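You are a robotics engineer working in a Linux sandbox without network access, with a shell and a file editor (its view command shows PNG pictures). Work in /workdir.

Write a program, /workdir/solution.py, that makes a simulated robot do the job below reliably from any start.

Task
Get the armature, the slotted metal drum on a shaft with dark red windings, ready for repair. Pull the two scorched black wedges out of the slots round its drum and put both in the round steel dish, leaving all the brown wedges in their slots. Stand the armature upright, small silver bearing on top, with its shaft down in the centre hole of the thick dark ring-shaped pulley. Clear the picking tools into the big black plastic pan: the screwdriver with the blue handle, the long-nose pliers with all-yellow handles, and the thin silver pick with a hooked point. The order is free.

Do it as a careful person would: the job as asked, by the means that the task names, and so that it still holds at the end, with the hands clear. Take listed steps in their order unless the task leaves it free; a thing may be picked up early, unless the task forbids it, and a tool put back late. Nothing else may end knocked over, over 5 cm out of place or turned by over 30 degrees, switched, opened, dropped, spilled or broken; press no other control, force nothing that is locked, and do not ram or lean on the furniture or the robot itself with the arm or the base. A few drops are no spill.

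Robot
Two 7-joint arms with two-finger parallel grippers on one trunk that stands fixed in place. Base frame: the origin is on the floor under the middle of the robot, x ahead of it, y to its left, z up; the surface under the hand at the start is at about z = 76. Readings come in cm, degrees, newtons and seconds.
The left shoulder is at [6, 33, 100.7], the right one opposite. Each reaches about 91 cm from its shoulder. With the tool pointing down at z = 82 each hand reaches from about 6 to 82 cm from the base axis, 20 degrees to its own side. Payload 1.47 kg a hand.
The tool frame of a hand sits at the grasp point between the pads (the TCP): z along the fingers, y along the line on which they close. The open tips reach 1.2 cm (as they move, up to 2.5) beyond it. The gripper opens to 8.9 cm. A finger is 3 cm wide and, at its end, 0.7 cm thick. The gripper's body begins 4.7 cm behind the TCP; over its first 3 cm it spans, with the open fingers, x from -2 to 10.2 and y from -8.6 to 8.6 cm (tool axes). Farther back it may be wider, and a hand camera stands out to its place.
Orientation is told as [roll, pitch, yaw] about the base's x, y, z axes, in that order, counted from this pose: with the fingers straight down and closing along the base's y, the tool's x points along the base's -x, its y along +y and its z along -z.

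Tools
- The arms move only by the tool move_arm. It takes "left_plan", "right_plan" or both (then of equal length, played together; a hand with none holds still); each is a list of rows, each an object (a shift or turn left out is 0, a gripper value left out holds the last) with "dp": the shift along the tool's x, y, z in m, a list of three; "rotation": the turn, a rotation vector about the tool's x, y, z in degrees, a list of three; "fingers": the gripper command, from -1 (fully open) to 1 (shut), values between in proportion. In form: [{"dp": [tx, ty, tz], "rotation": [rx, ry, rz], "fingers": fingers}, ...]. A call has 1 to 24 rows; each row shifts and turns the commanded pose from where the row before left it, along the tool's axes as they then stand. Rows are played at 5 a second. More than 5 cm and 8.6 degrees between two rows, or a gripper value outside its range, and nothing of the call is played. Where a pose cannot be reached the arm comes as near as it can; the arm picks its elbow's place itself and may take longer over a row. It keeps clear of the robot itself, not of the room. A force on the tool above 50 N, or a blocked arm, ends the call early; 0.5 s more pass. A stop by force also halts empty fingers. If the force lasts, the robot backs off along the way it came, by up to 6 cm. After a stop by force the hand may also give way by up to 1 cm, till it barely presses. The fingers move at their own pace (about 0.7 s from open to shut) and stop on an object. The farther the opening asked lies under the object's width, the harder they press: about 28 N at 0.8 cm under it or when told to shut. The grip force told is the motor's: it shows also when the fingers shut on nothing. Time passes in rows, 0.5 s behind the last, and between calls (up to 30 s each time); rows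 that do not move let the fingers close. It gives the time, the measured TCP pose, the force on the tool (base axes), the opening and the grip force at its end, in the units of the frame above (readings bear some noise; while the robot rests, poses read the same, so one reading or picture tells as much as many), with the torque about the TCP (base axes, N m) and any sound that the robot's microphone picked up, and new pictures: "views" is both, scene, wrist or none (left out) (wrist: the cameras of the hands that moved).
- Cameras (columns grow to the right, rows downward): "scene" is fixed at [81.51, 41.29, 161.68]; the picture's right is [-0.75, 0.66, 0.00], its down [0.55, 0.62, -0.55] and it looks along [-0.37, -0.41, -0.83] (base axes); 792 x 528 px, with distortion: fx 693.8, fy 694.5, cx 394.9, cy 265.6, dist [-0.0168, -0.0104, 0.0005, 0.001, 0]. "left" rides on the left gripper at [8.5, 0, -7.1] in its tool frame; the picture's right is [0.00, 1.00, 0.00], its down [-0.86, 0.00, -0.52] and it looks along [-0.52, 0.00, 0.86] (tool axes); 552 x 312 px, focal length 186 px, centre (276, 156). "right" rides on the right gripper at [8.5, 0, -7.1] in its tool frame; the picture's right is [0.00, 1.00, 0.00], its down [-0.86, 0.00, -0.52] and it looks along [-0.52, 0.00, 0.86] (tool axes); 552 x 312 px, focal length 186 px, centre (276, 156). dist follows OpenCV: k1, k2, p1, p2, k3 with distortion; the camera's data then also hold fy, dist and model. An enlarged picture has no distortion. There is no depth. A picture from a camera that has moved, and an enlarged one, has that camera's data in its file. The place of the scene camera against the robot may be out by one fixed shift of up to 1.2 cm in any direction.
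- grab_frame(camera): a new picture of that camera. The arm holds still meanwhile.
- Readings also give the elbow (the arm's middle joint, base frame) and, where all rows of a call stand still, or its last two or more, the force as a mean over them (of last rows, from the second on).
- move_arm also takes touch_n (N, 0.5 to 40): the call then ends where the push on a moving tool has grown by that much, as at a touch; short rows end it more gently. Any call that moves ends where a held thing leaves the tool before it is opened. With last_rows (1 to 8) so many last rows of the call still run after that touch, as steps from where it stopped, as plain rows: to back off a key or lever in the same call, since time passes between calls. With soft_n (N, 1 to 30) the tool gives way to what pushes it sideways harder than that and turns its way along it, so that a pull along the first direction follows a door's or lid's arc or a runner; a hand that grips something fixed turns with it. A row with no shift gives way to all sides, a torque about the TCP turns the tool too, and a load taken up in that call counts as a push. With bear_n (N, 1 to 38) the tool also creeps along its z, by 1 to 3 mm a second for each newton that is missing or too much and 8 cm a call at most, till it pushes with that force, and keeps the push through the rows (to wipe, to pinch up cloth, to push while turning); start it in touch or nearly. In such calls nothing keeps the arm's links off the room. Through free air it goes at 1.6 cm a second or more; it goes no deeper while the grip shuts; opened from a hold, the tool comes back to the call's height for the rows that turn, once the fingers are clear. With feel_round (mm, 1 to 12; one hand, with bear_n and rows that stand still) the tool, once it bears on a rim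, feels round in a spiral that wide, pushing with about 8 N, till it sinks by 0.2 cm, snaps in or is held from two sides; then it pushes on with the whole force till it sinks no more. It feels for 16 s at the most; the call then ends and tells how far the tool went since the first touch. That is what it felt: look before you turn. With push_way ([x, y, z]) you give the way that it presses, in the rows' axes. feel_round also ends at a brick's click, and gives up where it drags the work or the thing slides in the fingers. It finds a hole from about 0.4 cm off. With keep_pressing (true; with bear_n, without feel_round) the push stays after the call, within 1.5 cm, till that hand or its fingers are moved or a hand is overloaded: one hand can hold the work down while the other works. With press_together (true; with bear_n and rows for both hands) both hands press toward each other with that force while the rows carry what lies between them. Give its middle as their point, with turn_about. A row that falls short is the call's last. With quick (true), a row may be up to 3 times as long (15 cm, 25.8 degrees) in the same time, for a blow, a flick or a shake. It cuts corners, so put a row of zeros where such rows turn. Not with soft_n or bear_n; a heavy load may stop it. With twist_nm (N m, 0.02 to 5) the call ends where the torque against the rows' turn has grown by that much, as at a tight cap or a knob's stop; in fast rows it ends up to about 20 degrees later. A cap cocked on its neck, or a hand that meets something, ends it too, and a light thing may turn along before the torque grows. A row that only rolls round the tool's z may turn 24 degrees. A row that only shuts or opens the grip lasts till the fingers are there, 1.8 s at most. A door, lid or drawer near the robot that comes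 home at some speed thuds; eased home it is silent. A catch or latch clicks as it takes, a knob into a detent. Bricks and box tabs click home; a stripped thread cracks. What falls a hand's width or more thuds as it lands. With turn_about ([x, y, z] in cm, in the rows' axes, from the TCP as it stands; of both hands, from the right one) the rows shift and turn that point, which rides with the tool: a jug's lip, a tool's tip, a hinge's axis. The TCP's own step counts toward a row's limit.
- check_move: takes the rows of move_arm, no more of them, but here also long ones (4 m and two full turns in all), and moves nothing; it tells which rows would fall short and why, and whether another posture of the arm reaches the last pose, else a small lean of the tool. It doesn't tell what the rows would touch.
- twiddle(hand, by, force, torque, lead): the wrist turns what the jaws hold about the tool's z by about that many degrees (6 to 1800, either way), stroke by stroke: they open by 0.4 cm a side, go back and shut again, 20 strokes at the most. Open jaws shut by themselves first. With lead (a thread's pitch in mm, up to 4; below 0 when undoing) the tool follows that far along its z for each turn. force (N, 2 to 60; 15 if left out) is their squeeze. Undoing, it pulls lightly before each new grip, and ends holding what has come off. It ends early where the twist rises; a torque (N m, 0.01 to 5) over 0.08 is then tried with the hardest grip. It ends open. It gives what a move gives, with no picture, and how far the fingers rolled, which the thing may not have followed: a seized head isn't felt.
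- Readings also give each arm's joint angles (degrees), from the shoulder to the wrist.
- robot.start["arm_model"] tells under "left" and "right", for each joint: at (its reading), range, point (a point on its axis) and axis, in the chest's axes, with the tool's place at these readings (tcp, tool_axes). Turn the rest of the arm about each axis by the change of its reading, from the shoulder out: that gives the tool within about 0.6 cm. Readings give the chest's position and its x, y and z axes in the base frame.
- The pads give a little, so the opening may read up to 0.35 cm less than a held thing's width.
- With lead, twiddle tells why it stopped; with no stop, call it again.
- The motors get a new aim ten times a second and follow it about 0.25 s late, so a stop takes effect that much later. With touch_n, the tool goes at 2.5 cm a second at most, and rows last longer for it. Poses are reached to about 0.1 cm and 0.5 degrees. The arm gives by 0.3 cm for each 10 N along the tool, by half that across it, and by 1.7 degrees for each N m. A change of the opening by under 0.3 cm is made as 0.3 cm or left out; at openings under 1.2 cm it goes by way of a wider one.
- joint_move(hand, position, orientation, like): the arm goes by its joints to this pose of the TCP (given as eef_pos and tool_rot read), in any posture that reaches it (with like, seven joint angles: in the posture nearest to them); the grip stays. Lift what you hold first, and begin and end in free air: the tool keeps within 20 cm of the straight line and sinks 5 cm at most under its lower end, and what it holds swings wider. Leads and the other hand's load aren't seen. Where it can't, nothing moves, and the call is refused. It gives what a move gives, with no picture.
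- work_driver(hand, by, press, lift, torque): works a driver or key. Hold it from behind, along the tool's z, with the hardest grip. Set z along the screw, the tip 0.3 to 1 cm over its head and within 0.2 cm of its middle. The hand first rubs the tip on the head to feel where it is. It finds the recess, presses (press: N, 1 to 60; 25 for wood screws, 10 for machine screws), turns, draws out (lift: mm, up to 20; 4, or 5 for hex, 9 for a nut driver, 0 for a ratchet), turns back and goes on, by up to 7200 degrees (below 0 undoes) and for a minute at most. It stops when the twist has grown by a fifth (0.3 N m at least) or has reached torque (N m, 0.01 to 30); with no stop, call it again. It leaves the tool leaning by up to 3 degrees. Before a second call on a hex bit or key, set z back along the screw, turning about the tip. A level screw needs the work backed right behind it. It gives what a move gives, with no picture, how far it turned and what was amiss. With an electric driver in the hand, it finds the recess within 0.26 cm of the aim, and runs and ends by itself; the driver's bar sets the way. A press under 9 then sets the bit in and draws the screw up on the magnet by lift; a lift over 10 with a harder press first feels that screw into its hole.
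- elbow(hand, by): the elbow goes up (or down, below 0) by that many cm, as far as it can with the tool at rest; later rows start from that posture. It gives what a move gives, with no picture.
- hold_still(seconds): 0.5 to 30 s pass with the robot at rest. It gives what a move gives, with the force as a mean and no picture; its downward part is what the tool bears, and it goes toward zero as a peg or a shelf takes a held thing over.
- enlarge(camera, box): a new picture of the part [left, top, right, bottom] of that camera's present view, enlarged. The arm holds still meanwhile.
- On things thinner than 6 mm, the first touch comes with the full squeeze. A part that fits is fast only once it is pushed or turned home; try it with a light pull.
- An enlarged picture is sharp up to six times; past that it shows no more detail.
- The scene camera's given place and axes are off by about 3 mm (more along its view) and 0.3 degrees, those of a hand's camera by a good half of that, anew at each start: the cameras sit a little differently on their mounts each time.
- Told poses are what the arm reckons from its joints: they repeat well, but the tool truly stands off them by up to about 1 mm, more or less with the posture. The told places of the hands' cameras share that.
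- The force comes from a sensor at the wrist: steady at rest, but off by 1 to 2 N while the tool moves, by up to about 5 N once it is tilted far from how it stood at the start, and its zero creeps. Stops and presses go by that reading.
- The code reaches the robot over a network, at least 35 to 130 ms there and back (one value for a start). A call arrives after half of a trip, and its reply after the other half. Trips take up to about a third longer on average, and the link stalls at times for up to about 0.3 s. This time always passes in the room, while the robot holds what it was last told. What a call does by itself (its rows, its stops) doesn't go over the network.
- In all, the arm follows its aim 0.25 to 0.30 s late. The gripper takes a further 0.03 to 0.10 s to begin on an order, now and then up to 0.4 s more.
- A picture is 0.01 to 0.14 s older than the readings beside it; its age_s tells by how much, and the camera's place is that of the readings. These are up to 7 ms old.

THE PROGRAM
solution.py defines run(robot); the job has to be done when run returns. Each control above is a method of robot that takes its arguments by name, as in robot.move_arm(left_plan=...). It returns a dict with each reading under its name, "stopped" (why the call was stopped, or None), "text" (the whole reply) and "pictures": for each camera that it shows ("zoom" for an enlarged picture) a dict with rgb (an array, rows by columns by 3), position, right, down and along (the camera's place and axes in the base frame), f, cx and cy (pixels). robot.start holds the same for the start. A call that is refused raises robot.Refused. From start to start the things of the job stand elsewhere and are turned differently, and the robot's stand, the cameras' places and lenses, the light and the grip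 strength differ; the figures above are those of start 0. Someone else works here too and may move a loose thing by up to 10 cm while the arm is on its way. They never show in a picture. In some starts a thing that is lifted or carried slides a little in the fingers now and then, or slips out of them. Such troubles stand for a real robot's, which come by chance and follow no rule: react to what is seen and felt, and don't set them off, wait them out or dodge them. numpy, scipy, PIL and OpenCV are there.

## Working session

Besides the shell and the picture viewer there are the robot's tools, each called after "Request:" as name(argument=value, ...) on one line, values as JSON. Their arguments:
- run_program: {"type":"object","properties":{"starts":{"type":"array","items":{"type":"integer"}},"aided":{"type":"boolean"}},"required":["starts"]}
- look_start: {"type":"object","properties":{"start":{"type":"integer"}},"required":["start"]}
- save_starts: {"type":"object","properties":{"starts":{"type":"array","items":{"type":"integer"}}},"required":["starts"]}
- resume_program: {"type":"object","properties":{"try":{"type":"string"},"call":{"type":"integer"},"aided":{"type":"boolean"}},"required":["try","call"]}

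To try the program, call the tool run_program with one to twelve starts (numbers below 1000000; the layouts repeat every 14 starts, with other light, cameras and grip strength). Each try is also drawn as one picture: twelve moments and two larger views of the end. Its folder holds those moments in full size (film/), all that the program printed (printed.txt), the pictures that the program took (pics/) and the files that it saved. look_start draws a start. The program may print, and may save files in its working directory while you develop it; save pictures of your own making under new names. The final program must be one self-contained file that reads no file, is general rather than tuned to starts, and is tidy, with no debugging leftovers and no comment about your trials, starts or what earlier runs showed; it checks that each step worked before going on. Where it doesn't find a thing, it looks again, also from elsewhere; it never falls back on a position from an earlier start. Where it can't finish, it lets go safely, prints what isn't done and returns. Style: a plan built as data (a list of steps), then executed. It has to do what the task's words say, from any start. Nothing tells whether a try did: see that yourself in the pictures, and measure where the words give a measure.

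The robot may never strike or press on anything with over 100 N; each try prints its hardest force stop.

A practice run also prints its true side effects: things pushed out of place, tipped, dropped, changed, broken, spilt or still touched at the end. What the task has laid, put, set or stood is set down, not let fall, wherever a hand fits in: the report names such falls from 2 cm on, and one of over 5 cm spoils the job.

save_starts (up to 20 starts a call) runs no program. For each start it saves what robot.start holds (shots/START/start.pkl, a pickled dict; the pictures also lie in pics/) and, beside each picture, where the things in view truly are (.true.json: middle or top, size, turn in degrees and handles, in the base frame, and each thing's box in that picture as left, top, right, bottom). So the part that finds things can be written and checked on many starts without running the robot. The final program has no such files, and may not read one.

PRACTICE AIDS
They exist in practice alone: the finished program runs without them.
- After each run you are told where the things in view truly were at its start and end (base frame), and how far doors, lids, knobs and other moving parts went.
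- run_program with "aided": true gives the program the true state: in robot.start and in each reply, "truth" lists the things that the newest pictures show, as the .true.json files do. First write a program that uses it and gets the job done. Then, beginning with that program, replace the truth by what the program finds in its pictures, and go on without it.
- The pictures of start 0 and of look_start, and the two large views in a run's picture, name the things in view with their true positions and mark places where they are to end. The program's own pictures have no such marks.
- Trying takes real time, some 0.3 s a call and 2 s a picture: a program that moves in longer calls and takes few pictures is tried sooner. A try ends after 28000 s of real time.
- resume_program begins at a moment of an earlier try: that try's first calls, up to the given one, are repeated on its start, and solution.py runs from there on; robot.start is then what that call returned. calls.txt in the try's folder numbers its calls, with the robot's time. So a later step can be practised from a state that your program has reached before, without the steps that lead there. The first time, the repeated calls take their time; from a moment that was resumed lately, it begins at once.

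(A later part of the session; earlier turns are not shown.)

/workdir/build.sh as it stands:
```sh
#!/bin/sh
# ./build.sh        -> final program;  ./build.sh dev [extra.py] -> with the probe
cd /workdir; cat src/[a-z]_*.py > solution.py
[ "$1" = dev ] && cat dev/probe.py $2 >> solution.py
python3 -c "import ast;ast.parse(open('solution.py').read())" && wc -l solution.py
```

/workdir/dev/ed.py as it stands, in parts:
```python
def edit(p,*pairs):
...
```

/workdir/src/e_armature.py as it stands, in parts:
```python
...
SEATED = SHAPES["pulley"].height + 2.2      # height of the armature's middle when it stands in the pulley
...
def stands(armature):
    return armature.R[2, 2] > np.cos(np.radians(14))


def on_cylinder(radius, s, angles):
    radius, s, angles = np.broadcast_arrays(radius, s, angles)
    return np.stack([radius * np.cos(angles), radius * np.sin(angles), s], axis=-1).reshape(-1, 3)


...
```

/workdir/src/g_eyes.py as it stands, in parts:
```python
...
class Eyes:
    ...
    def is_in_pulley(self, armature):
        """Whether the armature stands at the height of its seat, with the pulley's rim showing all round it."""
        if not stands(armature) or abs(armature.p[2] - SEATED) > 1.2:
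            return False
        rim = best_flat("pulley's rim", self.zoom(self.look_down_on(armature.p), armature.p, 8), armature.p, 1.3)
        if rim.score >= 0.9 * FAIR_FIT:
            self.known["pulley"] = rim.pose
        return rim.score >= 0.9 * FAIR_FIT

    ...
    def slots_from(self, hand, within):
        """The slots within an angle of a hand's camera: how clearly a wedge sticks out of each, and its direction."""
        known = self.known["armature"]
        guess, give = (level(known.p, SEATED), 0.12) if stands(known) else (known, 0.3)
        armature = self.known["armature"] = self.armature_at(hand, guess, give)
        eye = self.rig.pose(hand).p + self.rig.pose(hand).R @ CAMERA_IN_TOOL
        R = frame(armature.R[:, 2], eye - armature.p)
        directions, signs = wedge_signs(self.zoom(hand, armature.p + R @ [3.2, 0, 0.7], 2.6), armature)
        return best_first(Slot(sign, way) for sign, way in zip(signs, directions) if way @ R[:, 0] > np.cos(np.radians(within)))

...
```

```bash
cd /workdir; cat src/h_job.py src/i_plan.py; cat dev/probe.py dev/drops.py dev/drop_arm.py dev/lg.sh dev/ed.py
```

```text
# --------------------------------------------------------------------------- the work

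ARMATURE_WEIGHT = 5.0
LANES = {"screwdriver": (0.0, 1.2), "pliers": (1.8, -3.0), "pick": (0.0, 4.4)}     # along and across the pan


def berths(name, holder, occupied):
    """The poses in which a thing's middle may be laid in the pan or the dish."""
    if name == "wedge":
        spot = at_height(holder.p, DISH_FLOOR) + 2.2 * heading(-90 + 180 * occupied + 90 * (occupied // 2))
        return [Pose(spot, turn(UP, yaw)) for yaw in range(0, 360, 45)]
    R = turn(UP, wrap(azimuth_of(holder.R[:, 0]) - 45, 180) + 45)
    along, across = LANES[name]
    return [Pose(at_height(holder.p, TABLE + 0.4) + across * R[:, 1] + along * way[:, 0], way) for way in (R, rolled(R))]


Load = namedtuple("Load", "name hand width trail")      # the trail leads from where the thing can be put back


class Job:
    def __init__(self, robot):
        self.rig = Rig(robot)
        self.eyes = Eyes(self.rig)
        self.load = None
        self.tried = []             # the ways begun so far; a new try prefers another
        self.pulled = 0             # wedges that are out of their slots,
        self.laid = 0               # that have been set down in the dish,
        self.in_dish = 0            # and that were last seen there
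        self.tried_slots = []       # directions from the armature's axis in which the fingers have been at work
        self.mishaps = []           # where a wedge may lie loose, the latest place first

    # ----- shared moves

    def begin(self, topic, routes):
        """Bring a hand to the start of the best route, with the other one out of the way."""
        def repeats(route):
            return self.tried.count((topic, route.hand, route.detail[:-1]))

        route, _ = self.rig.best([route._replace(cost=route.cost + 3 * repeats(route)) for route in routes])
        self.tried.append((topic, route.hand, route.detail[:-1]))
        self.rig.park(OTHER[route.hand])
        return self.rig.begin([route])

    def feel(self, hand, pose, force=3.0, step=0.3):
        """Creep to a pose; gives how far short of it a touch ended the move."""
        self.rig.slide(hand, [pose], step=step, swing=3.0, touch_n=force)
        return float(np.linalg.norm(self.rig.pose(hand).p - pose.p))

    def approach(self, hand, pose):
        if self.feel(hand, pose, 4.0, 1.5) > 1.0:
            raise Setback("the hand met something on its way")

    def clasp(self, hand, width, slack):
        got = self.rig.set_opening(hand, 0)
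        if abs(got - width) > slack:
            self.rig.set_opening(hand, got + 1.2)
            raise Setback(f"the fingers closed to {got:.2f} cm, not on something {width} cm wide")
        return got

    def note_whereabouts(self):
        """Remember that the load has come down below the hand."""
        below = level(self.rig.pose(self.load.hand).p, TABLE)
        self.eyes.known[self.load.name] = below
        if self.load.name in ("wedge", "armature"):
            self.mishaps.insert(0, below.p)

    def check_hold(self, stopped):
        name, hand, width, _ = self.load
        if "left the tool" in (stopped or "") or self.rig.opening(hand) < 0.6 * width - 0.03:
            self.note_whereabouts()
            self.load = None
            raise Setback(f"the {name} slipped out of the fingers")

    def carry(self, poses, step=2.5):
        hand = self.load.hand
        stopped = self.rig.slide(hand, poses, step=step)
        self.check_hold(stopped)
        if stopped or not self.rig.is_at(hand, poses[-1], within=1.0):
            self.load.trail.extend(poses[:np.argmin([distance(pose, self.rig.pose(hand)) for pose in poses])])
            raise Setback(f"the carry fell short: {stopped or 'out of reach'}")
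        self.load.trail.extend(poses)

    def lower(self, depth, force):
        """Take the load down till it rests, about depth lower; gives by how much it came to rest too high."""
        start = self.rig.pose(self.load.hand)
        self.check_hold(self.rig.slide(self.load.hand, [shifted(start, -(depth + 1.2) * UP)], step=0.35, touch_n=force))
        return depth - start.p[2] + self.rig.pose(self.load.hand).p[2]

    def let_go(self, hand, spread):
        self.rig.set_opening(hand, min(FULL_OPENING, self.rig.opening(hand) + spread))
        self.load = None

    def put_back(self):
        """Take the load back the way it came, and set it down."""
        hand, trail = self.load.hand, self.load.trail
        self.rig.slide(hand, trail[:0:-1], step=1.5, swing=6.0, touch_n=10.0)
        here = self.rig.pose(hand)
        self.feel(hand, Pose(at_height(here.p, TABLE + 1.5), here.R), 3.0)
        self.note_whereabouts()
        self.let_go(hand, 1.3)

    def withdraw(self):
        """Put down what is still held, and bring both hands up clear of everything."""
        if self.load:
            self.put_back()
        for hand in SIDE:
            here = self.rig.pose(hand)
            if here.p[2] < CRUISE - 1:
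                if self.rig.is_gripping(hand):
                    self.let_go(hand, 1.6)
                away = unit(UP - here.R[:, 2]) if here.R[2, 2] < -0.8 else -here.R[:, 2]
                self.rig.slide(hand, [shifted(here, 7 * away)], step=1.5)
                self.rig.rise(hand)

    def lay_in(self, holder, berth):
        """Set the load down at the berth that it has been brought over, following the holder if that has moved."""
        name, hand = self.load.name, self.load.hand
        for _ in range(3 if holder else 0):
            options = berths(name, self.eyes.follow(holder, hand), self.laid)
            before, berth = berth, max(options, key=lambda option: option.R[:, 0] @ berth.R[:, 0])
            if flat_distance(before.p, berth.p) < 0.5:
                break
            self.carry([carried(self.rig.pose(hand), before, berth)])
        if not -1.1 < self.lower(CARRY - berth.p[2], 1.5 if name == "wedge" else 4.0) < 2.8:
            self.eyes.known.pop(holder, None)
            raise Setback(f"the {name} did not come down where it should")
        if name == "wedge" and not holder:
            self.note_whereabouts()
        self.let_go(hand, 1.4 if name == "wedge" else 0.9)
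        self.eyes.known[name] = Pose(berth.p - GRIPS[name].middle * berth.R[:, 0], berth.R)
        self.laid += holder == "dish"

    # ----- things that lie flat

    def fetch(self, name, holder):
        """Pick a thing up and lay it in the holder, or half way there if no one hand reaches both."""
        rig, eyes, grip = self.rig, self.eyes, GRIPS[name]
        thing, places = eyes.known[name], berths(name, eyes.recall(holder), self.laid)
        try:
            route = self.begin(name, fetch_routes(rig, name, thing, places, eyes.known.get("armature")))
        except OutOfReach:
            holder, spot = None, eyes.bare_spot()
            places = [Pose(spot, turn(UP, yaw)) for yaw in (0, 180)]
            route = self.begin(name, fetch_routes(rig, name, thing, places, eyes.known.get("armature")))
        hand, how = route.hand, route.detail
        berth = max(places, key=lambda place: place.R[:, 0] @ turn(UP, how.yaw) @ thing.R[:, 0])

        rig.set_opening(hand, FULL_OPENING)
        self.approach(hand, route.poses[1])
        seen = eyes.confirm(name, hand)
        swivel = wrap(azimuth_of(seen.R[:, 0]) - azimuth_of(thing.R[:, 0]), SHAPES[name].period)
        if has_moved(thing, seen) or abs(swivel) > 15:
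            raise Setback(f"the {name} has been moved")
        thing = Pose(seen.p, turn(UP, swivel) @ thing.R)
        grasp = flat_grasp(name, thing, how)
        rig.set_opening(hand, grip.widths[how.station] + grip.spread)
        self.approach(hand, shifted(grasp, 3.5 * UP))
        self.feel(hand, shifted(grasp, -0.9 * UP))
        if MAT + rig.pose(hand).p[2] - grasp.p[2] > TABLE + grip.highest:
            raise Setback(f"the fingers did not get down beside the {name}")
        rig.slide(hand, [shifted(rig.pose(hand), min(0.1, grip.widths[0] / 20) * UP)])
        self.load = Load(name, hand, self.clasp(hand, grip.widths[how.station], grip.slack), [rig.pose(hand)])
        self.carry(flat_carry(name, thing, rig.pose(hand), berth, how.yaw - swivel))
        self.lay_in(holder, berth)

    def tool_is_in_pan(self, name):
        tool, pan = self.eyes.find(name), self.eyes.recall("pan")
        if flat_distance(tool.p, pan.p) < 25:
            pan = self.eyes.find("pan")
        along, across, _ = (tool.p + GRIPS[name].middle * tool.R[:, 0] - pan.p) @ pan.R
        return abs(along) < 9.5 and abs(across) < 6.8

    def clear_tool(self, name):
        self.fetch(name, "pan")

    # ----- the armature

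    def armature_stands(self):
        return self.eyes.is_in_pulley(self.eyes.find("armature"))

    def take_armature(self, route):
        """Grip the armature by its drum and see that it comes up; gives where it lay and the grasp."""
        rig, hand = self.rig, route.hand
        rig.set_opening(hand, FULL_OPENING)
        self.approach(hand, route.poses[1])
        armature = self.eyes.armature_at(hand, self.eyes.known["armature"], 0.3)
        if has_moved(self.eyes.known["armature"], armature):
            raise Setback("the armature has been moved")
        grasp = drum_grasp(armature, route.detail)
        self.approach(hand, backed(grasp, 5.5))
        unladen = rig.rest(hand)
        if self.feel(hand, grasp) > 0.6:
            raise Setback("the fingers met something on the way down")
        self.load = Load("armature", hand, self.clasp(hand, 2 * DRUM_RADIUS, 0.4), [grasp])
        self.tried_slots, self.eyes.overview = [], []
        self.carry([shifted(grasp, 0.9 * UP)], step=0.3)
        if (unladen - rig.rest(hand))[2] < 0.65 * ARMATURE_WEIGHT:
            raise Setback("the armature slid in the fingers instead of coming up")
        return armature, grasp

    def right_armature(self):
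        """Lay the armature down again in the open, in a way from which it can be stood."""
        pulley = self.eyes.recall("pulley")
        route = self.begin("righting", righting_routes(self.rig, self.eyes.known["armature"], pulley))
        armature, grasp = self.take_armature(route)
        self.carry(tipping_carry(self.rig.arms[route.hand], armature, grasp, pulley, route.detail))
        held = carried(armature, grasp, self.rig.pose(route.hand))
        self.lower(held.p[2] - LYING, 4.0)
        self.let_go(route.hand, FULL_OPENING)
        self.eyes.known["armature"] = Pose(at_height(held.p, LYING), held.R)

    def turn_armature(self, out):
        """Turn the seated armature so that the slot at `out` faces the hands, or as far as one grip goes."""
        armature, pulley = level(self.eyes.known["armature"].p, SEATED), self.eyes.known["pulley"]
        route = self.begin("turning", turning_routes(self.rig, armature, pulley, out))
        self.carry(turning_carry(*self.take_armature(route), route.detail.yaw))
        self.lower(0.9, 4.0)
        self.let_go(route.hand, FULL_OPENING)

    def stand_armature(self):
        rig, eyes = self.rig, self.eyes
        if eyes.known["armature"].R[2, 2] < -0.3:
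            return self.right_armature()
        wedges, pulley = eyes.wedges(2 - self.pulled), eyes.recall("pulley")
        try:
            route = self.begin("armature", stand_routes(rig, eyes.known["armature"], pulley, wedges))
        except OutOfReach:
            return self.right_armature()
        hand = route.hand
        armature, grasp = self.take_armature(route)
        self.carry(tipping_carry(rig.arms[hand], armature, grasp, pulley, route.detail))

        pulley = eyes.follow("pulley", hand)
        here = rig.pose(hand)
        held = eyes.armature_at(hand, carried(armature, grasp, here), 1.5)
        held = Pose(held.p, frame(held.R[:, 2], -here.R[:, 2]))
        above = carried(here, held, Pose(at_height(pulley.p, OVER_PULLEY), frame(UP, held.R[:, 0])))
        self.carry([Pose(at_height(here.p, above.p[2]), above.R), above])
        if not -1.1 < self.lower(OVER_PULLEY - SEATED, 4.0) < 1.2:
            eyes.known.pop("pulley")
            raise Setback("the shaft missed the hole")
        self.let_go(hand, FULL_OPENING)
        eyes.known["armature"] = level(pulley.p, SEATED)

    # ----- the wedges

    def dish_holds(self, count):
        if self.pulled >= count:
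            self.in_dish = self.eyes.wedges_in_dish()
        return self.in_dish >= count

    def loose_wedge(self):
        """Whether a wedge lies loose at the place of some mishap."""
        return any(self.eyes.loose_wedge(place) for place in self.mishaps[:3])

    def clear_wedge(self, _count):
        """Bring one more wedge to the dish: one that has fallen, else one from its slot."""
        if self.pulled > self.in_dish and self.loose_wedge():
            return self.fetch("wedge", "dish")
        if self.pulled == 2:
            raise Lost("a wedge is nowhere to be seen")
        if not self.armature_stands():
            return self.stand_armature()
        wedges = self.eyes.wedges(1, self.tried_slots)
        if wedges:
            try:
                return self.pull_wedge(wedges[0])
            except OutOfReach:
                self.withdraw()
        elif self.pulled == self.in_dish and self.loose_wedge():
            self.pulled += 1
            return self.fetch("wedge", "dish")
        self.turn_armature(wedges[0] if wedges else heading(WEDGES_FACE + 150))

    def steady(self, hand, other_heading):
        """Take the armature by its bearing, if that is within reach."""
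        try:
            route = self.rig.begin(steady_routes(self.rig, hand, level(self.eyes.known["armature"].p, SEATED), other_heading))
        except OutOfReach:
            return
        self.rig.set_opening(hand, 4.4)
        self.approach(hand, route.poses[1])
        if self.feel(hand, route.poses[2]) > 0.8:
            raise Setback("the fingers met something on the way to the bearing")
        self.clasp(hand, 2.4, 0.45)

    def pull_wedge(self, out):
        rig, eyes = self.rig, self.eyes
        berth = berths("wedge", eyes.recall("dish"), self.laid)[0]
        route = self.begin("pull", pull_routes(rig, level(eyes.known["armature"].p, SEATED), unit(out * [1, 1, 0]), berth.p))
        hand = route.hand
        rig.set_opening(hand, FULL_OPENING)
        self.approach(hand, route.poses[1])
        self.steady(OTHER[hand], azimuth_of(-out))
        self.tried_slots.append(out)
        slots = eyes.slots_from(hand, 30)
        if not slots or slots[0].score < 0.6 * SURE_OF_WEDGE:
            raise Setback("the wedge is not where it seemed to be")
        out = unit(slots[0].way * [1, 1, 0])
        grasp = wedge_grasp(level(eyes.known["armature"].p, SEATED), out, route.detail)
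        rig.set_opening(hand, 1.7)
        self.approach(hand, backed(grasp, 1.6))
        self.feel(hand, backed(grasp, -0.8), 1.5, 0.2)
        rig.slide(hand, [backed(rig.pose(hand), 0.14)])
        width = self.clasp(hand, 0.25, 0.19)

        way = wedge_carry(rig.pose(hand), out, berth.p, route.poses[-1].R)
        rig.slide(hand, way[:1], step=0.2)
        if rig.opening(hand) < 0.5 * width:
            self.mishaps.insert(0, rig.pose(hand).p + 4 * out)
            raise Setback("the fingers slid off the wedge")
        self.pulled, self.load = self.pulled + 1, Load("wedge", hand, width, [])
        self.carry(way[1:])
        self.load.trail.clear()
        self.lay_in("dish", berth)

# --------------------------------------------------------------------------- the plan

Step = namedtuple("Step", "goal check action arguments")
PLAN = [
    Step("the armature stands upright in the pulley", Job.armature_stands, Job.stand_armature, ()),
    Step("one scorched wedge lies in the dish", Job.dish_holds, Job.clear_wedge, (1,)),
    Step("both scorched wedges lie in the dish", Job.dish_holds, Job.clear_wedge, (2,)),
    Step("the pick lies in the pan", Job.tool_is_in_pan, Job.clear_tool, ("pick",)),
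    Step("the screwdriver lies in the pan", Job.tool_is_in_pan, Job.clear_tool, ("screwdriver",)),
    Step("the pliers lie in the pan", Job.tool_is_in_pan, Job.clear_tool, ("pliers",)),
    Step("the armature still stands in the pulley", Job.armature_stands, Job.stand_armature, ()),
]
TRIES, PASSES = 6, 2


def carry_out(job, step):
    """Act till the step's check holds; gives whether it does."""
    tries = 0
    while tries <= TRIES:
        try:
            if step.check(job, *step.arguments):
                return True
            if tries < TRIES:
                step.action(job, *step.arguments)
        except Setback as setback:
            print(f"Setback on the way to '{step.goal}': {setback}.")
            tries += 2 * isinstance(setback, Lost)
        with suppress(Setback):
            job.withdraw()
        tries += 1
    return False


def run(robot):
    job = Job(robot)
    for _ in range(PASSES):
        undone = [step for step in PLAN if not carry_out(job, step)]
        if not undone:
            break
    for hand in SIDE:
        with suppress(Setback):
            job.rig.park(hand)
    print("Not done: " + "; ".join(step.goal for step in undone) + "." if undone else "The job is done.")

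# ===== DEV PROBE (not part of the final program)
import pickle, time as _time, sys as _sys
NAMES = dict(pliers='long nose pliers', pick='hook pick', pan='drain pan', dish='steel parts dish', pulley='pulley bore', wedge='scorched slot wedge')
def LOG(*a): print(*[np.round(x, 2).tolist() if isinstance(x, (float, np.floating, np.ndarray)) else x for x in a], file=open('log.txt', 'a'))
def true_pose(name, t):
    c = np.array(t.get('centre', t.get('top')), float); R = turn(UP, t['yaw'])
    if name in ('armature', 'wedge'): R = R @ turn([0, 1, 0], t['tilt'])
    if name == 'pliers': c = c + R @ [2.23, 0.68, 0.1]
    if name == 'pick': c = c + R @ [-0.35, -0.33, 0]
    return Pose(c, R)
class DEV: n = 0; truth = {}; wedges = []; last = None; rig = None; ctx = ''
_call = Rig.call
def call(self, control, **a):
    DEV.rig = self
    try: r = _call(self, control, **a)
    except Setback as e: LOG('  REFUSED', str(e)[:150]); raise
    if r.get('stopped') and 'as much as was asked' not in r['stopped']: LOG('  STOP', r['stopped'][:90])
    if control in ('grab_frame', 'enlarge'):
        DEV.last = r
        tr = r.get('truth', [])
        for t in tr:
            if 'yaw' in t and t['name'] not in ('slot wedge', 'scorched slot wedge', 'wire scrap', 'screw'):
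                o = DEV.truth.get(t['name']); c = t.get('centre', t.get('top'))
                if o and np.linalg.norm(np.subtract(o.get('centre', o.get('top')), c)) > 0.6: LOG('   ~', t['name'], o.get('centre', o.get('top')), o['yaw'], '->', c, t['yaw'], t.get('tilt'))
                DEV.truth[t['name']] = t
        DEV.wedges = [t for t in tr if t['name'] == 'scorched slot wedge']
    return r
Rig.call = call
_vinit = View.__init__
def vinit(self, picture, screens=()):
    _vinit(self, picture, screens)
    if len(screens):
        DEV.n += 1; self.id = DEV.n
        f = _sys._getframe(2); names = []
        while f and len(names) < 5: names.append(f.f_code.co_name + ':' + str(f.f_locals.get('name', '')) ); f = f.f_back
        pic = dict(picture); pic['rgb'] = cv2.imencode('.png', picture['rgb'][..., ::-1])[1]
        pickle.dump(dict(pic=pic, screens=screens, truth=dict(DEV.truth), seen=[t['name'] for t in DEV.last.get('truth', [])], wedges=DEV.wedges, ctx=names, poses={h: tuple(DEV.rig.pose(h)) for h in SIDE}, open={h: DEV.rig.opening(h) for h in SIDE}), open('v%03d.pkl' % DEV.n, 'wb'))
View.__init__ = vinit
def err(name, pose):
    t = DEV.truth.get(NAMES.get(name, name))
    if name == 'wedge': t = min(DEV.wedges, key=lambda t: flat_distance(t['centre'], pose.p), default=None)
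    if not t: return ['at', pose.p]
    tp = true_pose(name, t)
    b = DEV.truth.get('armature bearing')
    if name == 'armature' and b and abs(np.linalg.norm(np.subtract(b['centre'], tp.p)) - 4.35) < .4: tp = Pose(tp.p, frame(np.subtract(b['centre'], tp.p), [1, .1, 0]))
    if name == 'armature': return ['err', pose.p - tp.p, round(float(np.degrees(np.arccos(min(1, pose.R[:, 2] @ tp.R[:, 2])))), 1)]
    return ['err', (pose.p - tp.p)[:2], round(float(wrap(azimuth_of(pose.R[:, 0]) - t['yaw'] if name != 'wedge' else azimuth_of(pose.R[:, 0]) - azimuth_of(tp.R[:, 2]), SHAPES[name].period or 1e-3)))]
def logged(fn, fmt):
    def g(*a, **k):
        r = fn(*a, **k); x = fmt(r, *a, **k)
        if x: LOG(*x)
        return r
    return g
measure_flat = logged(measure_flat, lambda r, name, v, g: _sys._getframe(2).f_code.co_name != '<genexpr>' and ['  v%d' % DEV.n, name, float(r.score), *err(name, r.pose), ' '.join('%.2f' % c for c in DEV.cov) if SHAPES[name].tells else ''])
pose_armature = logged(pose_armature, lambda r, *a: ['  v%d' % DEV.n, 'armature', float(r.score), *err('armature', r.pose)])
measure_armature = logged(measure_armature, lambda r, *a: _sys._getframe(2).f_code.co_name == 'armature_at' and ['  v%d' % DEV.n, 'armature_at', float(r.score), *err('armature', r.pose)])
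def _ws(r, view, arm):
    d, sg = r; R = frame(arm.R[:, 2], view.eye - arm.p); t = DEV.truth.get('armature')
    tw = [round(azimuth_of((np.array(w['centre']) - t['centre']) @ R)) for w in DEV.wedges if t and np.linalg.norm(np.array(w['centre']) - t['centre']) < 4.5]
    return ['  signs', ' '.join('%d:%.2f' % (azimuth_of(x @ R), y) for x, y in zip(d, sg)), 'true', tw]
_cov = tell_margins
def tell_margins(*a):
    DEV.cov = _cov(*a); return DEV.cov
spot_wedges = logged(spot_wedges, lambda r, v, c, *a: ['  v%d' % DEV.n, 'wedges', *[(round(float(x.score), 2), x.pose.p[:2].round(1).tolist()) for x in r], 'true', [w['centre'] for w in DEV.wedges]])
wedge_signs = logged(wedge_signs, _ws)
Job.begin = logged(Job.begin, lambda r, self, topic, routes: ['ROUTE', topic, r.hand, tuple(r.detail), 't', round(self.rig.now['time_s'])])
Job.feel = logged(Job.feel, lambda r, self, hand, *a: r > 0.15 and ['  feel', hand, r, 'z', self.rig.pose(hand).p[2]])
Job.clasp = logged(Job.clasp, lambda r, self, hand, *a: ['  clasp', hand, r, 'N', self.rig.now[hand + '_finger_force']])
Job.lower = logged(Job.lower, lambda r, self, depth, *a: ['  lower', self.load.name, 'high by', r])
Rig.rest = logged(Rig.rest, lambda r, *a: ['  rest', r])
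Eyes.survey = logged(Eyes.survey, lambda r, self, k: ['SURVEY', k])
_print = print
def print(*a, **k):
    if 'file' not in k: LOG('PRINT', *a)
    _print(*a, **k)
best_flat = logged(best_flat, lambda r, name, v, *a: ['  v%d' % DEV.n, name, float(r.score), *err(name, r.pose)])

# ===== DEV: let things fall on purpose, to exercise the recovery
BUDGET = dict(armature=2, wedge=1, pick=1, screwdriver=1, pliers=1)
CHANCE = dict(armature=0.6, wedge=1.0, pick=0.5, screwdriver=0.5, pliers=0.5)
_carry = Job.carry
def carry(self, poses, step=2.5):
    if not hasattr(self, 'rng'): self.rng = np.random.default_rng(int(abs(self.rig.robot.start['pictures']['scene']['position'][0]) * 1000) + SEED)
    name, hand = self.load.name, self.load.hand
    pieces = subdivide(self.rig.pose(hand), poses, step, 8.0)
    if BUDGET[name] > 0 and len(pieces) > 4 and self.rng.random() < CHANCE[name]:
        BUDGET[name] -= 1; k = self.rng.integers(2, len(pieces))
        if not self.rig.slide(hand, pieces[:k], step=step + .1, swing=8.1):
            LOG('DROP', name, k, 'of', len(pieces), 'at', self.rig.pose(hand).p)
            self.rig.set_opening(hand, min(FULL_OPENING, self.rig.opening(hand) + 1.3)); self.rig.rest(hand)
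        self.check_hold('left the tool')
    _carry(self, poses, step)
Job.carry = carry
SEED = 0

# ===== DEV: let the armature fall on purpose, to exercise the recovery
BUDGET = dict(armature=4)
_carry = Job.carry
def carry(self, poses, step=2.5):
    if not hasattr(self, 'rng'): self.rng = np.random.default_rng(int(abs(self.rig.robot.start['pictures']['scene']['position'][0]) * 1000))
    name, hand = self.load.name, self.load.hand
    pieces = subdivide(self.rig.pose(hand), poses, step, 8.0)
    second = len(poses) == 2
    if BUDGET[name] > 0 and len(pieces) > 3 and self.tried[-1][0] == 'armature' and (second or self.rng.random() < 0.4):
        BUDGET[name] -= 1; k = self.rng.integers(1 if second else max(1, len(pieces) - 8), len(pieces))
        if not self.rig.slide(hand, pieces[:k], step=step + .1, swing=8.1):
            LOG('DROP', name, k, 'of', len(pieces), 'at', self.rig.pose(hand).p)
            self.rig.set_opening(hand, FULL_OPENING); self.rig.rest(hand)
        self.check_hold('left the tool')
    _carry(self, poses, step)
Job.carry = carry
PLAN[1:] = []; TRIES = 14; PASSES = 1
#!/bin/sh
# lg.sh RUN from to : condensed log
sed -n "${2:-1},${3:-999}p" /workdir/runs/$1/log.txt | sed 's/Setback on the way to//; s/the commanded pose.*//; s/scorched//' | cut -c1-125
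def edit(p,*pairs):
    p='/workdir/src/'+p; s=open(p).read()
    for a,b in pairs:
        if isinstance(a,tuple):
            i=s.index(a[0]); j=s.index(a[1],i) if a[1] else len(s); s=s[:i]+b+s[j:]
        else:
            assert a in s,(p,a); s=s.replace(a,b)
    open(p,'w').write(s)
```

```bash
cd /workdir; python3 - <<'E'
import sys; sys.path.insert(0,'dev')
from ed import edit
edit('e_armature.py',
("""def on_cylinder(""","""def is_at_seat_height(armature):
    return stands(armature) and abs(armature.p[2] - SEATED) < 1.2


def on_cylinder("""))
edit('g_eyes.py',
("if not stands(armature) or abs(armature.p[2] - SEATED) > 1.2:","if not is_at_seat_height(armature):"),
("0.12) if stands(known) else","0.12) if is_at_seat_height(known) else"))
E
./build.sh dev dev/drop_arm.py
```

```text
1828 solution.py
```

Request:
run_program(starts=[39,44,59], aided=true)

```text
start 39: the program ran to its end; ended at 455 s after 260 calls; force stops 0; side effects: none; picture: runs/016_start39/film.png
truly, at the start (base frame, cm): steel parts dish middle [40.1, -37.0, 78.1], turned 112.0 degrees; scorched slot wedge middle [66.6, 2.0, 83.3], turned -132.0 degrees; armature middle [67.7, 0.2, 80.2], turned -132.0 degrees; pulley bore top [80.2, 3.1, 76.8], turned -90.0 degrees; screwdriver middle [72.0, -20.1, 77.8], turned 17.0 degrees; drain pan middle [35.0, -7.5, 78.9], turned -60.0 degrees; long nose pliers middle [74.5, -24.1, 77.0], turned 14.0 degrees; hook pick middle [64.7, 6.9, 76.9], turned -32.0 degrees; armature bearing middle [65.4, -2.4, 82.9], turned to -0.0 degrees (shut 0.0, open 360.0); extension bar middle [66.4, -5.6, 77.0], turned -164.0 degrees
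truly, at the end (base frame, cm): scorched slot wedge middle [82.5, 1.0, 83.7], turned 154.0 degrees; steel parts dish middle [40.1, -37.0, 78.1], turned 112.0 degrees; scorched slot wedge middle [83.4, 4.0, 83.7], turned 154.0 degrees; armature middle [80.1, 3.4, 82.3], turned 154.0 degrees; pulley bore top [80.6, 3.1, 76.8], turned -91.0 degrees; screwdriver middle [72.0, -20.1, 77.8], turned 17.0 degrees; drain pan middle [35.0, -7.5, 78.9], turned -60.0 degrees; long nose pliers middle [74.5, -24.1, 77.0], turned 14.0 degrees; hook pick middle [64.3, 7.1, 76.9], turned -32.0 degrees
truly, parts that move: armature bearing turns from 0 (shut) to 360 (open) degrees: -0 at the start, -118.6 to 0.1 on the way, -34.2 at the end; compressor shaft turns from 0 (shut) to 360 (open) degrees: -0 at the start, -0 to -0 on the way, -0 at the end; long nose pliers handle turns from 0 (shut) to 32 (open) degrees: 0 at the start, 0 to 0 on the way, 0 at the end; puller tip slides from -50 (shut) to 20 (open) mm: -0 at the start, -0 to -0 on the way, -0 at the end; puller right jaw turns from -8 (shut) to 30 (open) degrees: -0 at the start, -0 to -0 on the way, -0 at the end; pulley bearing turns from 0 (shut) to 360 (open) degrees: -0 at the start, -0 to -0 on the way, 0 at the end; puller left jaw turns from -8 (shut) to 30 (open) degrees: -0 at the start, -0 to -0 on the way, -0 at the end
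Setback on the way to 'the armature stands upright in the pulley': the armature slipped out of the fingers.
Setback on the way to 'the armature stands upright in the pulley': the armature slipped out of the fingers.
Setback on the way to 'the armature stands upright in the pulley': the armature slipped out of the fingers.
Setback on the way to 'the armature stands upright in the pulley': the armature slid in the fingers instead of coming up.
Setback on the way to 'the armature stands upright in the pulley': the armature slipped out of the fingers.
Setback on the way to 'the armature stands upright in the pulley': the armature slipped out of the fingers.
The job is done.

start 44: the program ran to its end; ended at 502 s after 295 calls; force stops 0; side effects: none; picture: runs/016_start44/film.png
truly, at the start (base frame, cm): scorched slot wedge middle [64.1, 5.1, 83.7], turned -132.0 degrees; steel parts dish middle [35.9, -14.0, 78.1], turned -19.0 degrees; scorched slot wedge middle [61.6, 7.0, 83.3], turned -132.0 degrees; armature middle [62.7, 5.2, 80.2], turned -132.0 degrees; pulley bore top [75.2, 8.1, 76.8], turned -90.0 degrees; screwdriver middle [67.0, -15.1, 77.8], turned 17.0 degrees; drain pan middle [31.1, 25.3, 78.9], turned 52.0 degrees; long nose pliers middle [69.5, -19.1, 77.0], turned 14.0 degrees; hook pick middle [59.7, 11.9, 76.9], turned -32.0 degrees; compressor shaft middle [57.6, 25.4, 87.8], turned to -0.0 degrees (shut 0.0, open 360.0); compressor middle [58.0, 26.1, 82.0], turned -90.0 degrees; socket wrench middle [53.4, 15.0, 76.8], turned 4.0 degrees; slot wedge middle [63.3, 7.5, 82.8], turned -132.0 degrees; armature bearing middle [60.4, 2.6, 82.9], turned to -0.0 degrees (shut 0.0, open 360.0); slot wedge middle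 [64.2, 6.8, 82.9], turned -132.0 degrees; cold chisel middle [62.9, 18.3, 77.0], turned 1.0 degrees
truly, at the end (base frame, cm): scorched slot wedge middle [71.8, 7.3, 83.7], turned 31.0 degrees; steel parts dish middle [35.9, -14.0, 78.1], turned -19.0 degrees; scorched slot wedge middle [73.8, 4.8, 83.7], turned 31.0 degrees; armature middle [75.1, 8.0, 82.3], turned 31.0 degrees; pulley bore top [75.2, 8.1, 76.8], turned -90.0 degrees; screwdriver middle [67.0, -15.1, 77.8], turned 17.0 degrees; drain pan middle [31.1, 25.3, 78.9], turned 52.0 degrees; long nose pliers middle [69.5, -19.1, 77.0], turned 14.0 degrees; hook pick middle [52.4, 6.8, 76.9], turned -49.0 degrees
truly, parts that move: compressor shaft turns from 0 (shut) to 360 (open) degrees: -0 at the start, -0 to 0.1 on the way, 0.1 at the end; armature bearing turns from 0 (shut) to 360 (open) degrees: -0 at the start, -0 to 97.1 on the way, 94 at the end; long nose pliers handle turns from 0 (shut) to 32 (open) degrees: 0 at the start, 0 to 0 on the way, 0 at the end; puller tip slides from -50 (shut) to 20 (open) mm: -0 at the start, -0 to -0 on the way, -0 at the end; puller right jaw turns from -8 (shut) to 30 (open) degrees: -0 at the start, -0 to -0 on the way, -0 at the end; pulley bearing turns from 0 (shut) to 360 (open) degrees: -0 at the start, -0 to -0 on the way, 0 at the end
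Setback on the way to 'the armature stands upright in the pulley': the armature slipped out of the fingers.
Setback on the way to 'the armature stands upright in the pulley': the armature slipped out of the fingers.
Setback on the way to 'the armature stands upright in the pulley': the armature is not where it should be.
Setback on the way to 'the armature stands upright in the pulley': the hand met something on its way.
Setback on the way to 'the armature stands upright in the pulley': the fingers met something on the way down.
Setback on the way to 'the armature stands upright in the pulley': the hand met something on its way.
Setback on the way to 'the armature stands upright in the pulley': the hand met something on its way.
Setback on the way to 'the armature stands upright in the pulley': the fingers met something on the way down.
Setback on the way to 'the armature stands upright in the pulley': the fingers met something on the way down.
Setback on the way to 'the armature stands upright in the pulley': the armature is not where it should be.
Setback on the way to 'the armature stands upright in the pulley': the armature slipped out of the fingers.
Setback on the way to 'the armature stands upright in the pulley': the armature slipped out of the fingers.
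The job is done.

start 59: the program ran to its end; ended at 414 s after 274 calls; force stops 0; side effects: none; picture: runs/016_start59/film.png
truly, at the start (base frame, cm): scorched slot wedge middle [64.1, -4.9, 83.7], turned -132.0 degrees; steel parts dish middle [34.4, -23.5, 78.1], turned -46.0 degrees; scorched slot wedge middle [61.6, -3.0, 83.3], turned -132.0 degrees; armature middle [62.7, -4.8, 80.2], turned -132.0 degrees; pulley bore top [75.2, -1.9, 76.8], turned -90.0 degrees; screwdriver middle [67.0, -25.1, 77.8], turned 17.0 degrees; drain pan middle [33.3, 24.6, 78.9], turned -89.0 degrees; long nose pliers middle [69.5, -29.1, 77.0], turned 14.0 degrees; hook pick middle [59.7, 1.9, 76.9], turned -32.0 degrees; compressor shaft middle [57.6, 15.4, 87.8], turned to -0.0 degrees (shut 0.0, open 360.0); compressor middle [58.0, 16.1, 82.0], turned -90.0 degrees; socket wrench middle [53.4, 5.0, 76.8], turned 4.0 degrees; cold chisel middle [62.9, 8.3, 77.0], turned 1.0 degrees; armature bearing middle [60.4, -7.4, 82.9], turned to -0.0 degrees (shut 0.0, open 360.0); slot wedge middle [65.4, -4.8, 82.4], turned -132.0 degrees; 8 mm spanner middle [66.1, 2.4, 76.7], turned 147.0 degrees
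truly, at the end (base frame, cm): scorched slot wedge middle [72.7, -3.7, 83.7], turned 58.0 degrees; steel parts dish middle [34.4, -23.5, 78.1], turned -46.0 degrees; scorched slot wedge middle [71.7, 0.0, 80.2], turned -174.0 degrees; armature middle [75.4, -1.5, 82.3], turned 58.0 degrees; pulley bore top [75.2, -1.9, 76.8], turned -90.0 degrees; screwdriver middle [67.0, -25.1, 77.8], turned 17.0 degrees; drain pan middle [33.3, 24.6, 78.9], turned -89.0 degrees; long nose pliers middle [69.5, -29.1, 77.0], turned 14.0 degrees; hook pick middle [58.2, 2.5, 76.9], turned -28.0 degrees
truly, parts that move: compressor shaft turns from 0 (shut) to 360 (open) degrees: -0 at the start, -0 to -0 on the way, -0 at the end; armature bearing turns from 0 (shut) to 360 (open) degrees: -0 at the start, -0 to 1.6 on the way, 1.5 at the end; long nose pliers handle turns from 0 (shut) to 32 (open) degrees: 0 at the start, 0 to 0 on the way, 0 at the end; puller tip slides from -50 (shut) to 20 (open) mm: -0 at the start, -0 to -0 on the way, -0 at the end; puller right jaw turns from -8 (shut) to 30 (open) degrees: -0 at the start, -0 to -0 on the way, -0 at the end; pulley bearing turns from 0 (shut) to 360 (open) degrees: -0 at the start, -0 to -0 on the way, -0 at the end
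Setback on the way to 'the armature stands upright in the pulley': the armature slipped out of the fingers.
Setback on the way to 'the armature stands upright in the pulley': the armature slipped out of the fingers.
Setback on the way to 'the armature stands upright in the pulley': the armature slipped out of the fingers.
Setback on the way to 'the armature stands upright in the pulley': the armature slipped out of the fingers.
Setback on the way to 'the armature stands upright in the pulley': the armature slipped out of the fingers.
The job is done.
```

```bash
cd /workdir; dev/lg.sh 016_start44 | head -150
```

```text
SURVEY 0
  v5 armature 0.31 err [22.93, -27.64, -0.1] 59.8
  v7 armature 0.32 err [22.93, -27.65, -0.02] 60.1
  v8 armature 0.31 err [4.28, -23.28, 3.2] 69.1
  v9 armature 0.58 err [0.19, 0.03, -0.47] 2.5
  v10 armature_at 0.56 err [-0.01, -0.01, -0.36] 2.3
  signs -34:0.13 -16:0.79 2:0.01 20:0.02 37:1.00 true [-18, 35]
  v12 pulley 0.92 err [-0.12, -0.15] 0
ROUTE armature left (0, 45, True, 0, 162) t 60
  v13 armature_at 0.63 err [0.13, 0.35, -0.3] 1.6
  rest [0.4, 0.3, 0.1]
  clasp left 7.56 N 28.1
  rest [0.3, 0.3, -4.8]
   ~ armature [62.7, 5.2, 80.2] -132.0 -> [63.3, 5.7, 85.2] 31.0 1
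  v14 pulley 0.86 err [0.05, -0.15] 0
  v15 armature_at 0.71 err [-0.01, -0.11, 0.14] 2.2
DROP armature 2 of 6 at [65.55, 6.14, 87.38]
  rest [1.5, -0.9, 0.8]
PRINT  'the armature stands upright in the pulley': the armature slipped out of the fingers.
   ~ armature [63.3, 5.7, 85.1] 31.0 -> [65.6, 6.1, 82.0] 31.0 0
  v16 armature 0.69 err [-0.08, -0.03, 0.18] 1.0
  v17 pulley's rim 0.19 at [64.83, 5.9, 80.1]
  v18 armature_at 0.42 err [-0.08, -0.17, 0.25] 0.6
  signs -47:1.00 -32:0.08 -15:0.13 4:0.92 21:0.07 40:0.06 true [-50, 5]
  v20 armature_at 0.48 err [-0.23, -0.22, 0.25] 0.3
  signs -38:0.38 -21:0.12 -2:0.69 17:0.10 35:0.01 true [-3, 53]
ROUTE armature left (180, 45, True, 0, -1) t 115
  v22 armature_at 0.64 err [-0.12, -0.04, 0.1] 0.4
  rest [1.4, -1.0, 0.9]
  clasp left 7.56 N 27.8
  rest [1.9, -1.2, -4.0]
   ~ armature [65.6, 6.1, 82.0] 31.0 -> [63.2, 8.0, 87.2] 30.0 1
  v23 pulley 0.85 err [-0.04, -0.15] 0
  v24 armature_at 0.72 err [-0.17, -0.09, 0.14] 0.9
DROP armature 5 of 6 at [72.53, 7.97, 87.83]
  rest [1.7, -0.8, 0.7]
PRINT  'the armature stands upright in the pulley': the armature slipped out of the fingers.
   ~ armature [63.3, 8.0, 87.2] 30.0 -> [62.8, 13.0, 80.1] 23.0 124
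   ~ hook pick [59.7, 11.9, 76.9] -32.0 -> [52.4, 6.8, 76.9] -49.0 180
  v25 armature 0.28 err [3.35, 0.59, 0.13] 91.4
  v27 armature 0.64 err [-0.27, 0.2, -0.11] 85.9
ROUTE righting left (0, 90, True, 53, -45) t 150
  v28 armature_at 0.17 err [0.57, -0.22, -0.01] 77.9
PRINT  'the armature stands upright in the pulley': the armature is not where it should be.
  v29 armature 0.59 err [-0.03, -0.03, -0.07] 83.8
ROUTE righting left (0, 75, False, 53, -45) t 168
  feel left 0.89 z 85.78
  v30 armature_at 0.48 err [-0.16, 0.06, -0.12] 83.7
  feel left 1.31 z 85.11
PRINT  'the armature stands upright in the pulley': the hand met something on its way.
  v31 armature 0.59 err [-0.08, -0.08, -0.04] 83.6
ROUTE righting left (0, 105, True, 53, -45) t 189
  v32 armature_at 0.47 err [0.06, 0.23, 0.14] 83.7
  rest [0.7, -0.4, -0.1]
  feel left 1.77 z 82.44
PRINT  'the armature stands upright in the pulley': the fingers met something on the way down.
  v33 armature 0.58 err [-0.04, -0.0, -0.03] 83.8
ROUTE righting left (0, 60, False, 53, 0) t 213
  feel left 4.95 z 88.18
PRINT  'the armature stands upright in the pulley': the hand met something on its way.
  v34 armature 0.56 err [-0.04, -0.07, -0.24] 83.4
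ROUTE righting left (15, 75, False, 53, 0) t 230
  feel left 1.56 z 86.05
PRINT  'the armature stands upright in the pulley': the hand met something on its way.
  v35 armature 0.58 err [-0.07, -0.03, -0.32] 83.6
ROUTE righting left (15, 105, True, 53, -45) t 249
  v36 armature_at 0.46 err [0.51, -0.38, -0.13] 82.4
  feel left 0.87 z 86.22
  rest [0.4, 0.2, 0.3]
  feel left 6.37 z 86.2
PRINT  'the armature stands upright in the pulley': the fingers met something on the way down.
  v37 armature 0.61 err [-0.04, 0.0, -0.17] 83.7
ROUTE righting left (-15, 105, True, 53, -45) t 271
  feel left 0.19 z 86.72
  v38 armature_at 0.41 err [1.13, -0.57, -0.32] 79.2
  rest [1.4, -0.9, 0.3]
  feel left 1.41 z 81.46
PRINT  'the armature stands upright in the pulley': the fingers met something on the way down.
  v39 armature 0.59 err [-0.08, -0.05, -0.04] 83.8
ROUTE righting left (0, 90, True, 53, -45) t 296
  v40 armature_at 0.12 err [0.46, -0.1, 0.14] 79.8
PRINT  'the armature stands upright in the pulley': the armature is not where it should be.
  v41 armature 0.56 err [-0.05, -0.08, -0.09] 83.7
ROUTE righting right (-15, 105, True, 53, -45) t 318
  v42 armature_at 0.47 err [-0.07, -0.02, -0.04] 83.7
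  rest [0.0, -0.2, 0.1]
  clasp right 7.56 N 27.4
  rest [-0.4, -0.3, -4.8]
  lower armature high by 0.13
   ~ armature [62.8, 13.0, 80.1] 23.0 -> [63.2, 8.7, 80.2] 24.0 53
  v43 armature 0.5 err [-0.01, -0.16, -0.32] 47.4
  v44 armature_at 0.54 err [-0.13, -0.38, -0.28] 49.1
  signs -47:0.10 -30:0.19 -10:0.77 5:0.00 25:0.04 42:0.05 true [-62, -11]
ROUTE armature left (0, 53, True, 0, -35) t 366
  v46 armature_at 0.45 err [-0.08, -0.43, -0.16] 48.0
  rest [0.5, 0.1, -0.5]
  clasp left 7.56 N 28.0
  rest [0.6, -0.3, -4.8]
   ~ armature [63.2, 8.7, 80.2] 24.0 -> [63.3, 8.3, 85.2] 2.0 6
  v47 pulley 0.84 err [0.05, -0.24] 0
  v48 armature_at 0.73 err [-0.04, -0.08, 0.18] 12.3
DROP armature 1 of 6 at [62.93, 8.09, 87.2]
  rest [1.6, -1.1, 0.5]
PRINT  'the armature stands upright in the pulley': the armature slipped out of the fingers.
   ~ armature [63.3, 8.3, 85.2] 2.0 -> [62.8, 8.6, 82.0] 1.0 0
  v49 armature 0.7 err [-0.06, -0.03, 0.24] 1.0
  v50 pulley's rim 0.27 at [63.94, 8.91, 80.1]
  v51 armature_at 0.43 err [-0.09, -0.1, 0.25] 0.2
  signs -42:0.15 -23:0.90 -4:0.00 13:0.00 29:0.08 47:0.40 true [-79, -24]
  v53 armature_at 0.49 err [-0.06, -0.18, 0.25] 0.2
  signs -47:0.45 -31:1.00 -14:0.00 6:0.01 22:0.70 42:0.08 true [-31, 24]
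ROUTE armature right (180, 45, True, 0, 29) t 420
  v55 armature_at 0.67 err [0.11, -0.06, -0.02] 0.0
  rest [-0.3, 0.0, 0.6]
  clasp right 7.6 N 28.2
  rest [-0.6, 0.3, -4.0]
   ~ armature [62.8, 8.6, 82.0] 1.0 -> [63.0, 8.5, 84.8] 29.0 0
  v56 pulley 0.83 err [0.05, -0.07] 0
  v57 armature_at 0.74 err [0.02, -0.07, 0.0] 1.4
DROP armature 2 of 6 at [65.31, 8.46, 87.89]
  rest [-0.3, 0.4, 0.6]
PRINT  'the armature stands upright in the pulley': the armature slipped out of the fingers.
   ~ armature [63.0, 8.5, 84.8] 29.0 -> [65.5, 8.5, 82.0] 30.0 0
  v58 armature 0.7 err [0.07, -0.12, 0.04] 1.2
  v59 pulley's rim 0.22 at [65.14, 9.41, 80.1]
  REFUSED joint_move was refused: it found no way there; nothing moved
  v60 armature_at 0.43 err [-0.12, -0.31, 0.24] 0.5
  signs -47:1.00 -31:0.14 -14:0.21 4:0.88 22:0.07 41:0.13 true [-50, 5]
  v62 armature_at 0.5 err [-0.09, -0.19, 0.28] 0.5
  signs -37:0.45 -19:0.00 0:0.73 17:0.03 34:0.01 true [-1, 53]
ROUTE armature left (200, 45, True, 0, 1) t 465
  v64 armature_at 0.66 err [-0.05, -0.13, 0.15] 0.3
  rest [1.6, -1.1, 1.0]
  clasp left 7.56 N 27.8
  rest [1.5, -0.9, -4.1]
   ~ armature [65.5, 8.5, 82.0] 30.0 -> [63.2, 7.9, 87.2] 31.0 0
  v65 pulley 0.86 err [0.05, -0.15] 0
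  v66 armature_at 0.74 err [-0.02, -0.08, 0.14] 1.1
  lower armature high by 0.26
   ~ armature [63.2, 7.9, 87.2] 31.0 -> [75.1, 8.0, 82.3] 31.0 0
  v67 armature 0.73 err [-0.13, -0.08, 0.19] 0.8
  v68 pulley's rim 0.77 at [75.14, 7.92, 80.1]
PRINT The job is done.
```

```bash
cd /workdir; ./build.sh dev dev/drops.py
```

```text
1828 solution.py
```

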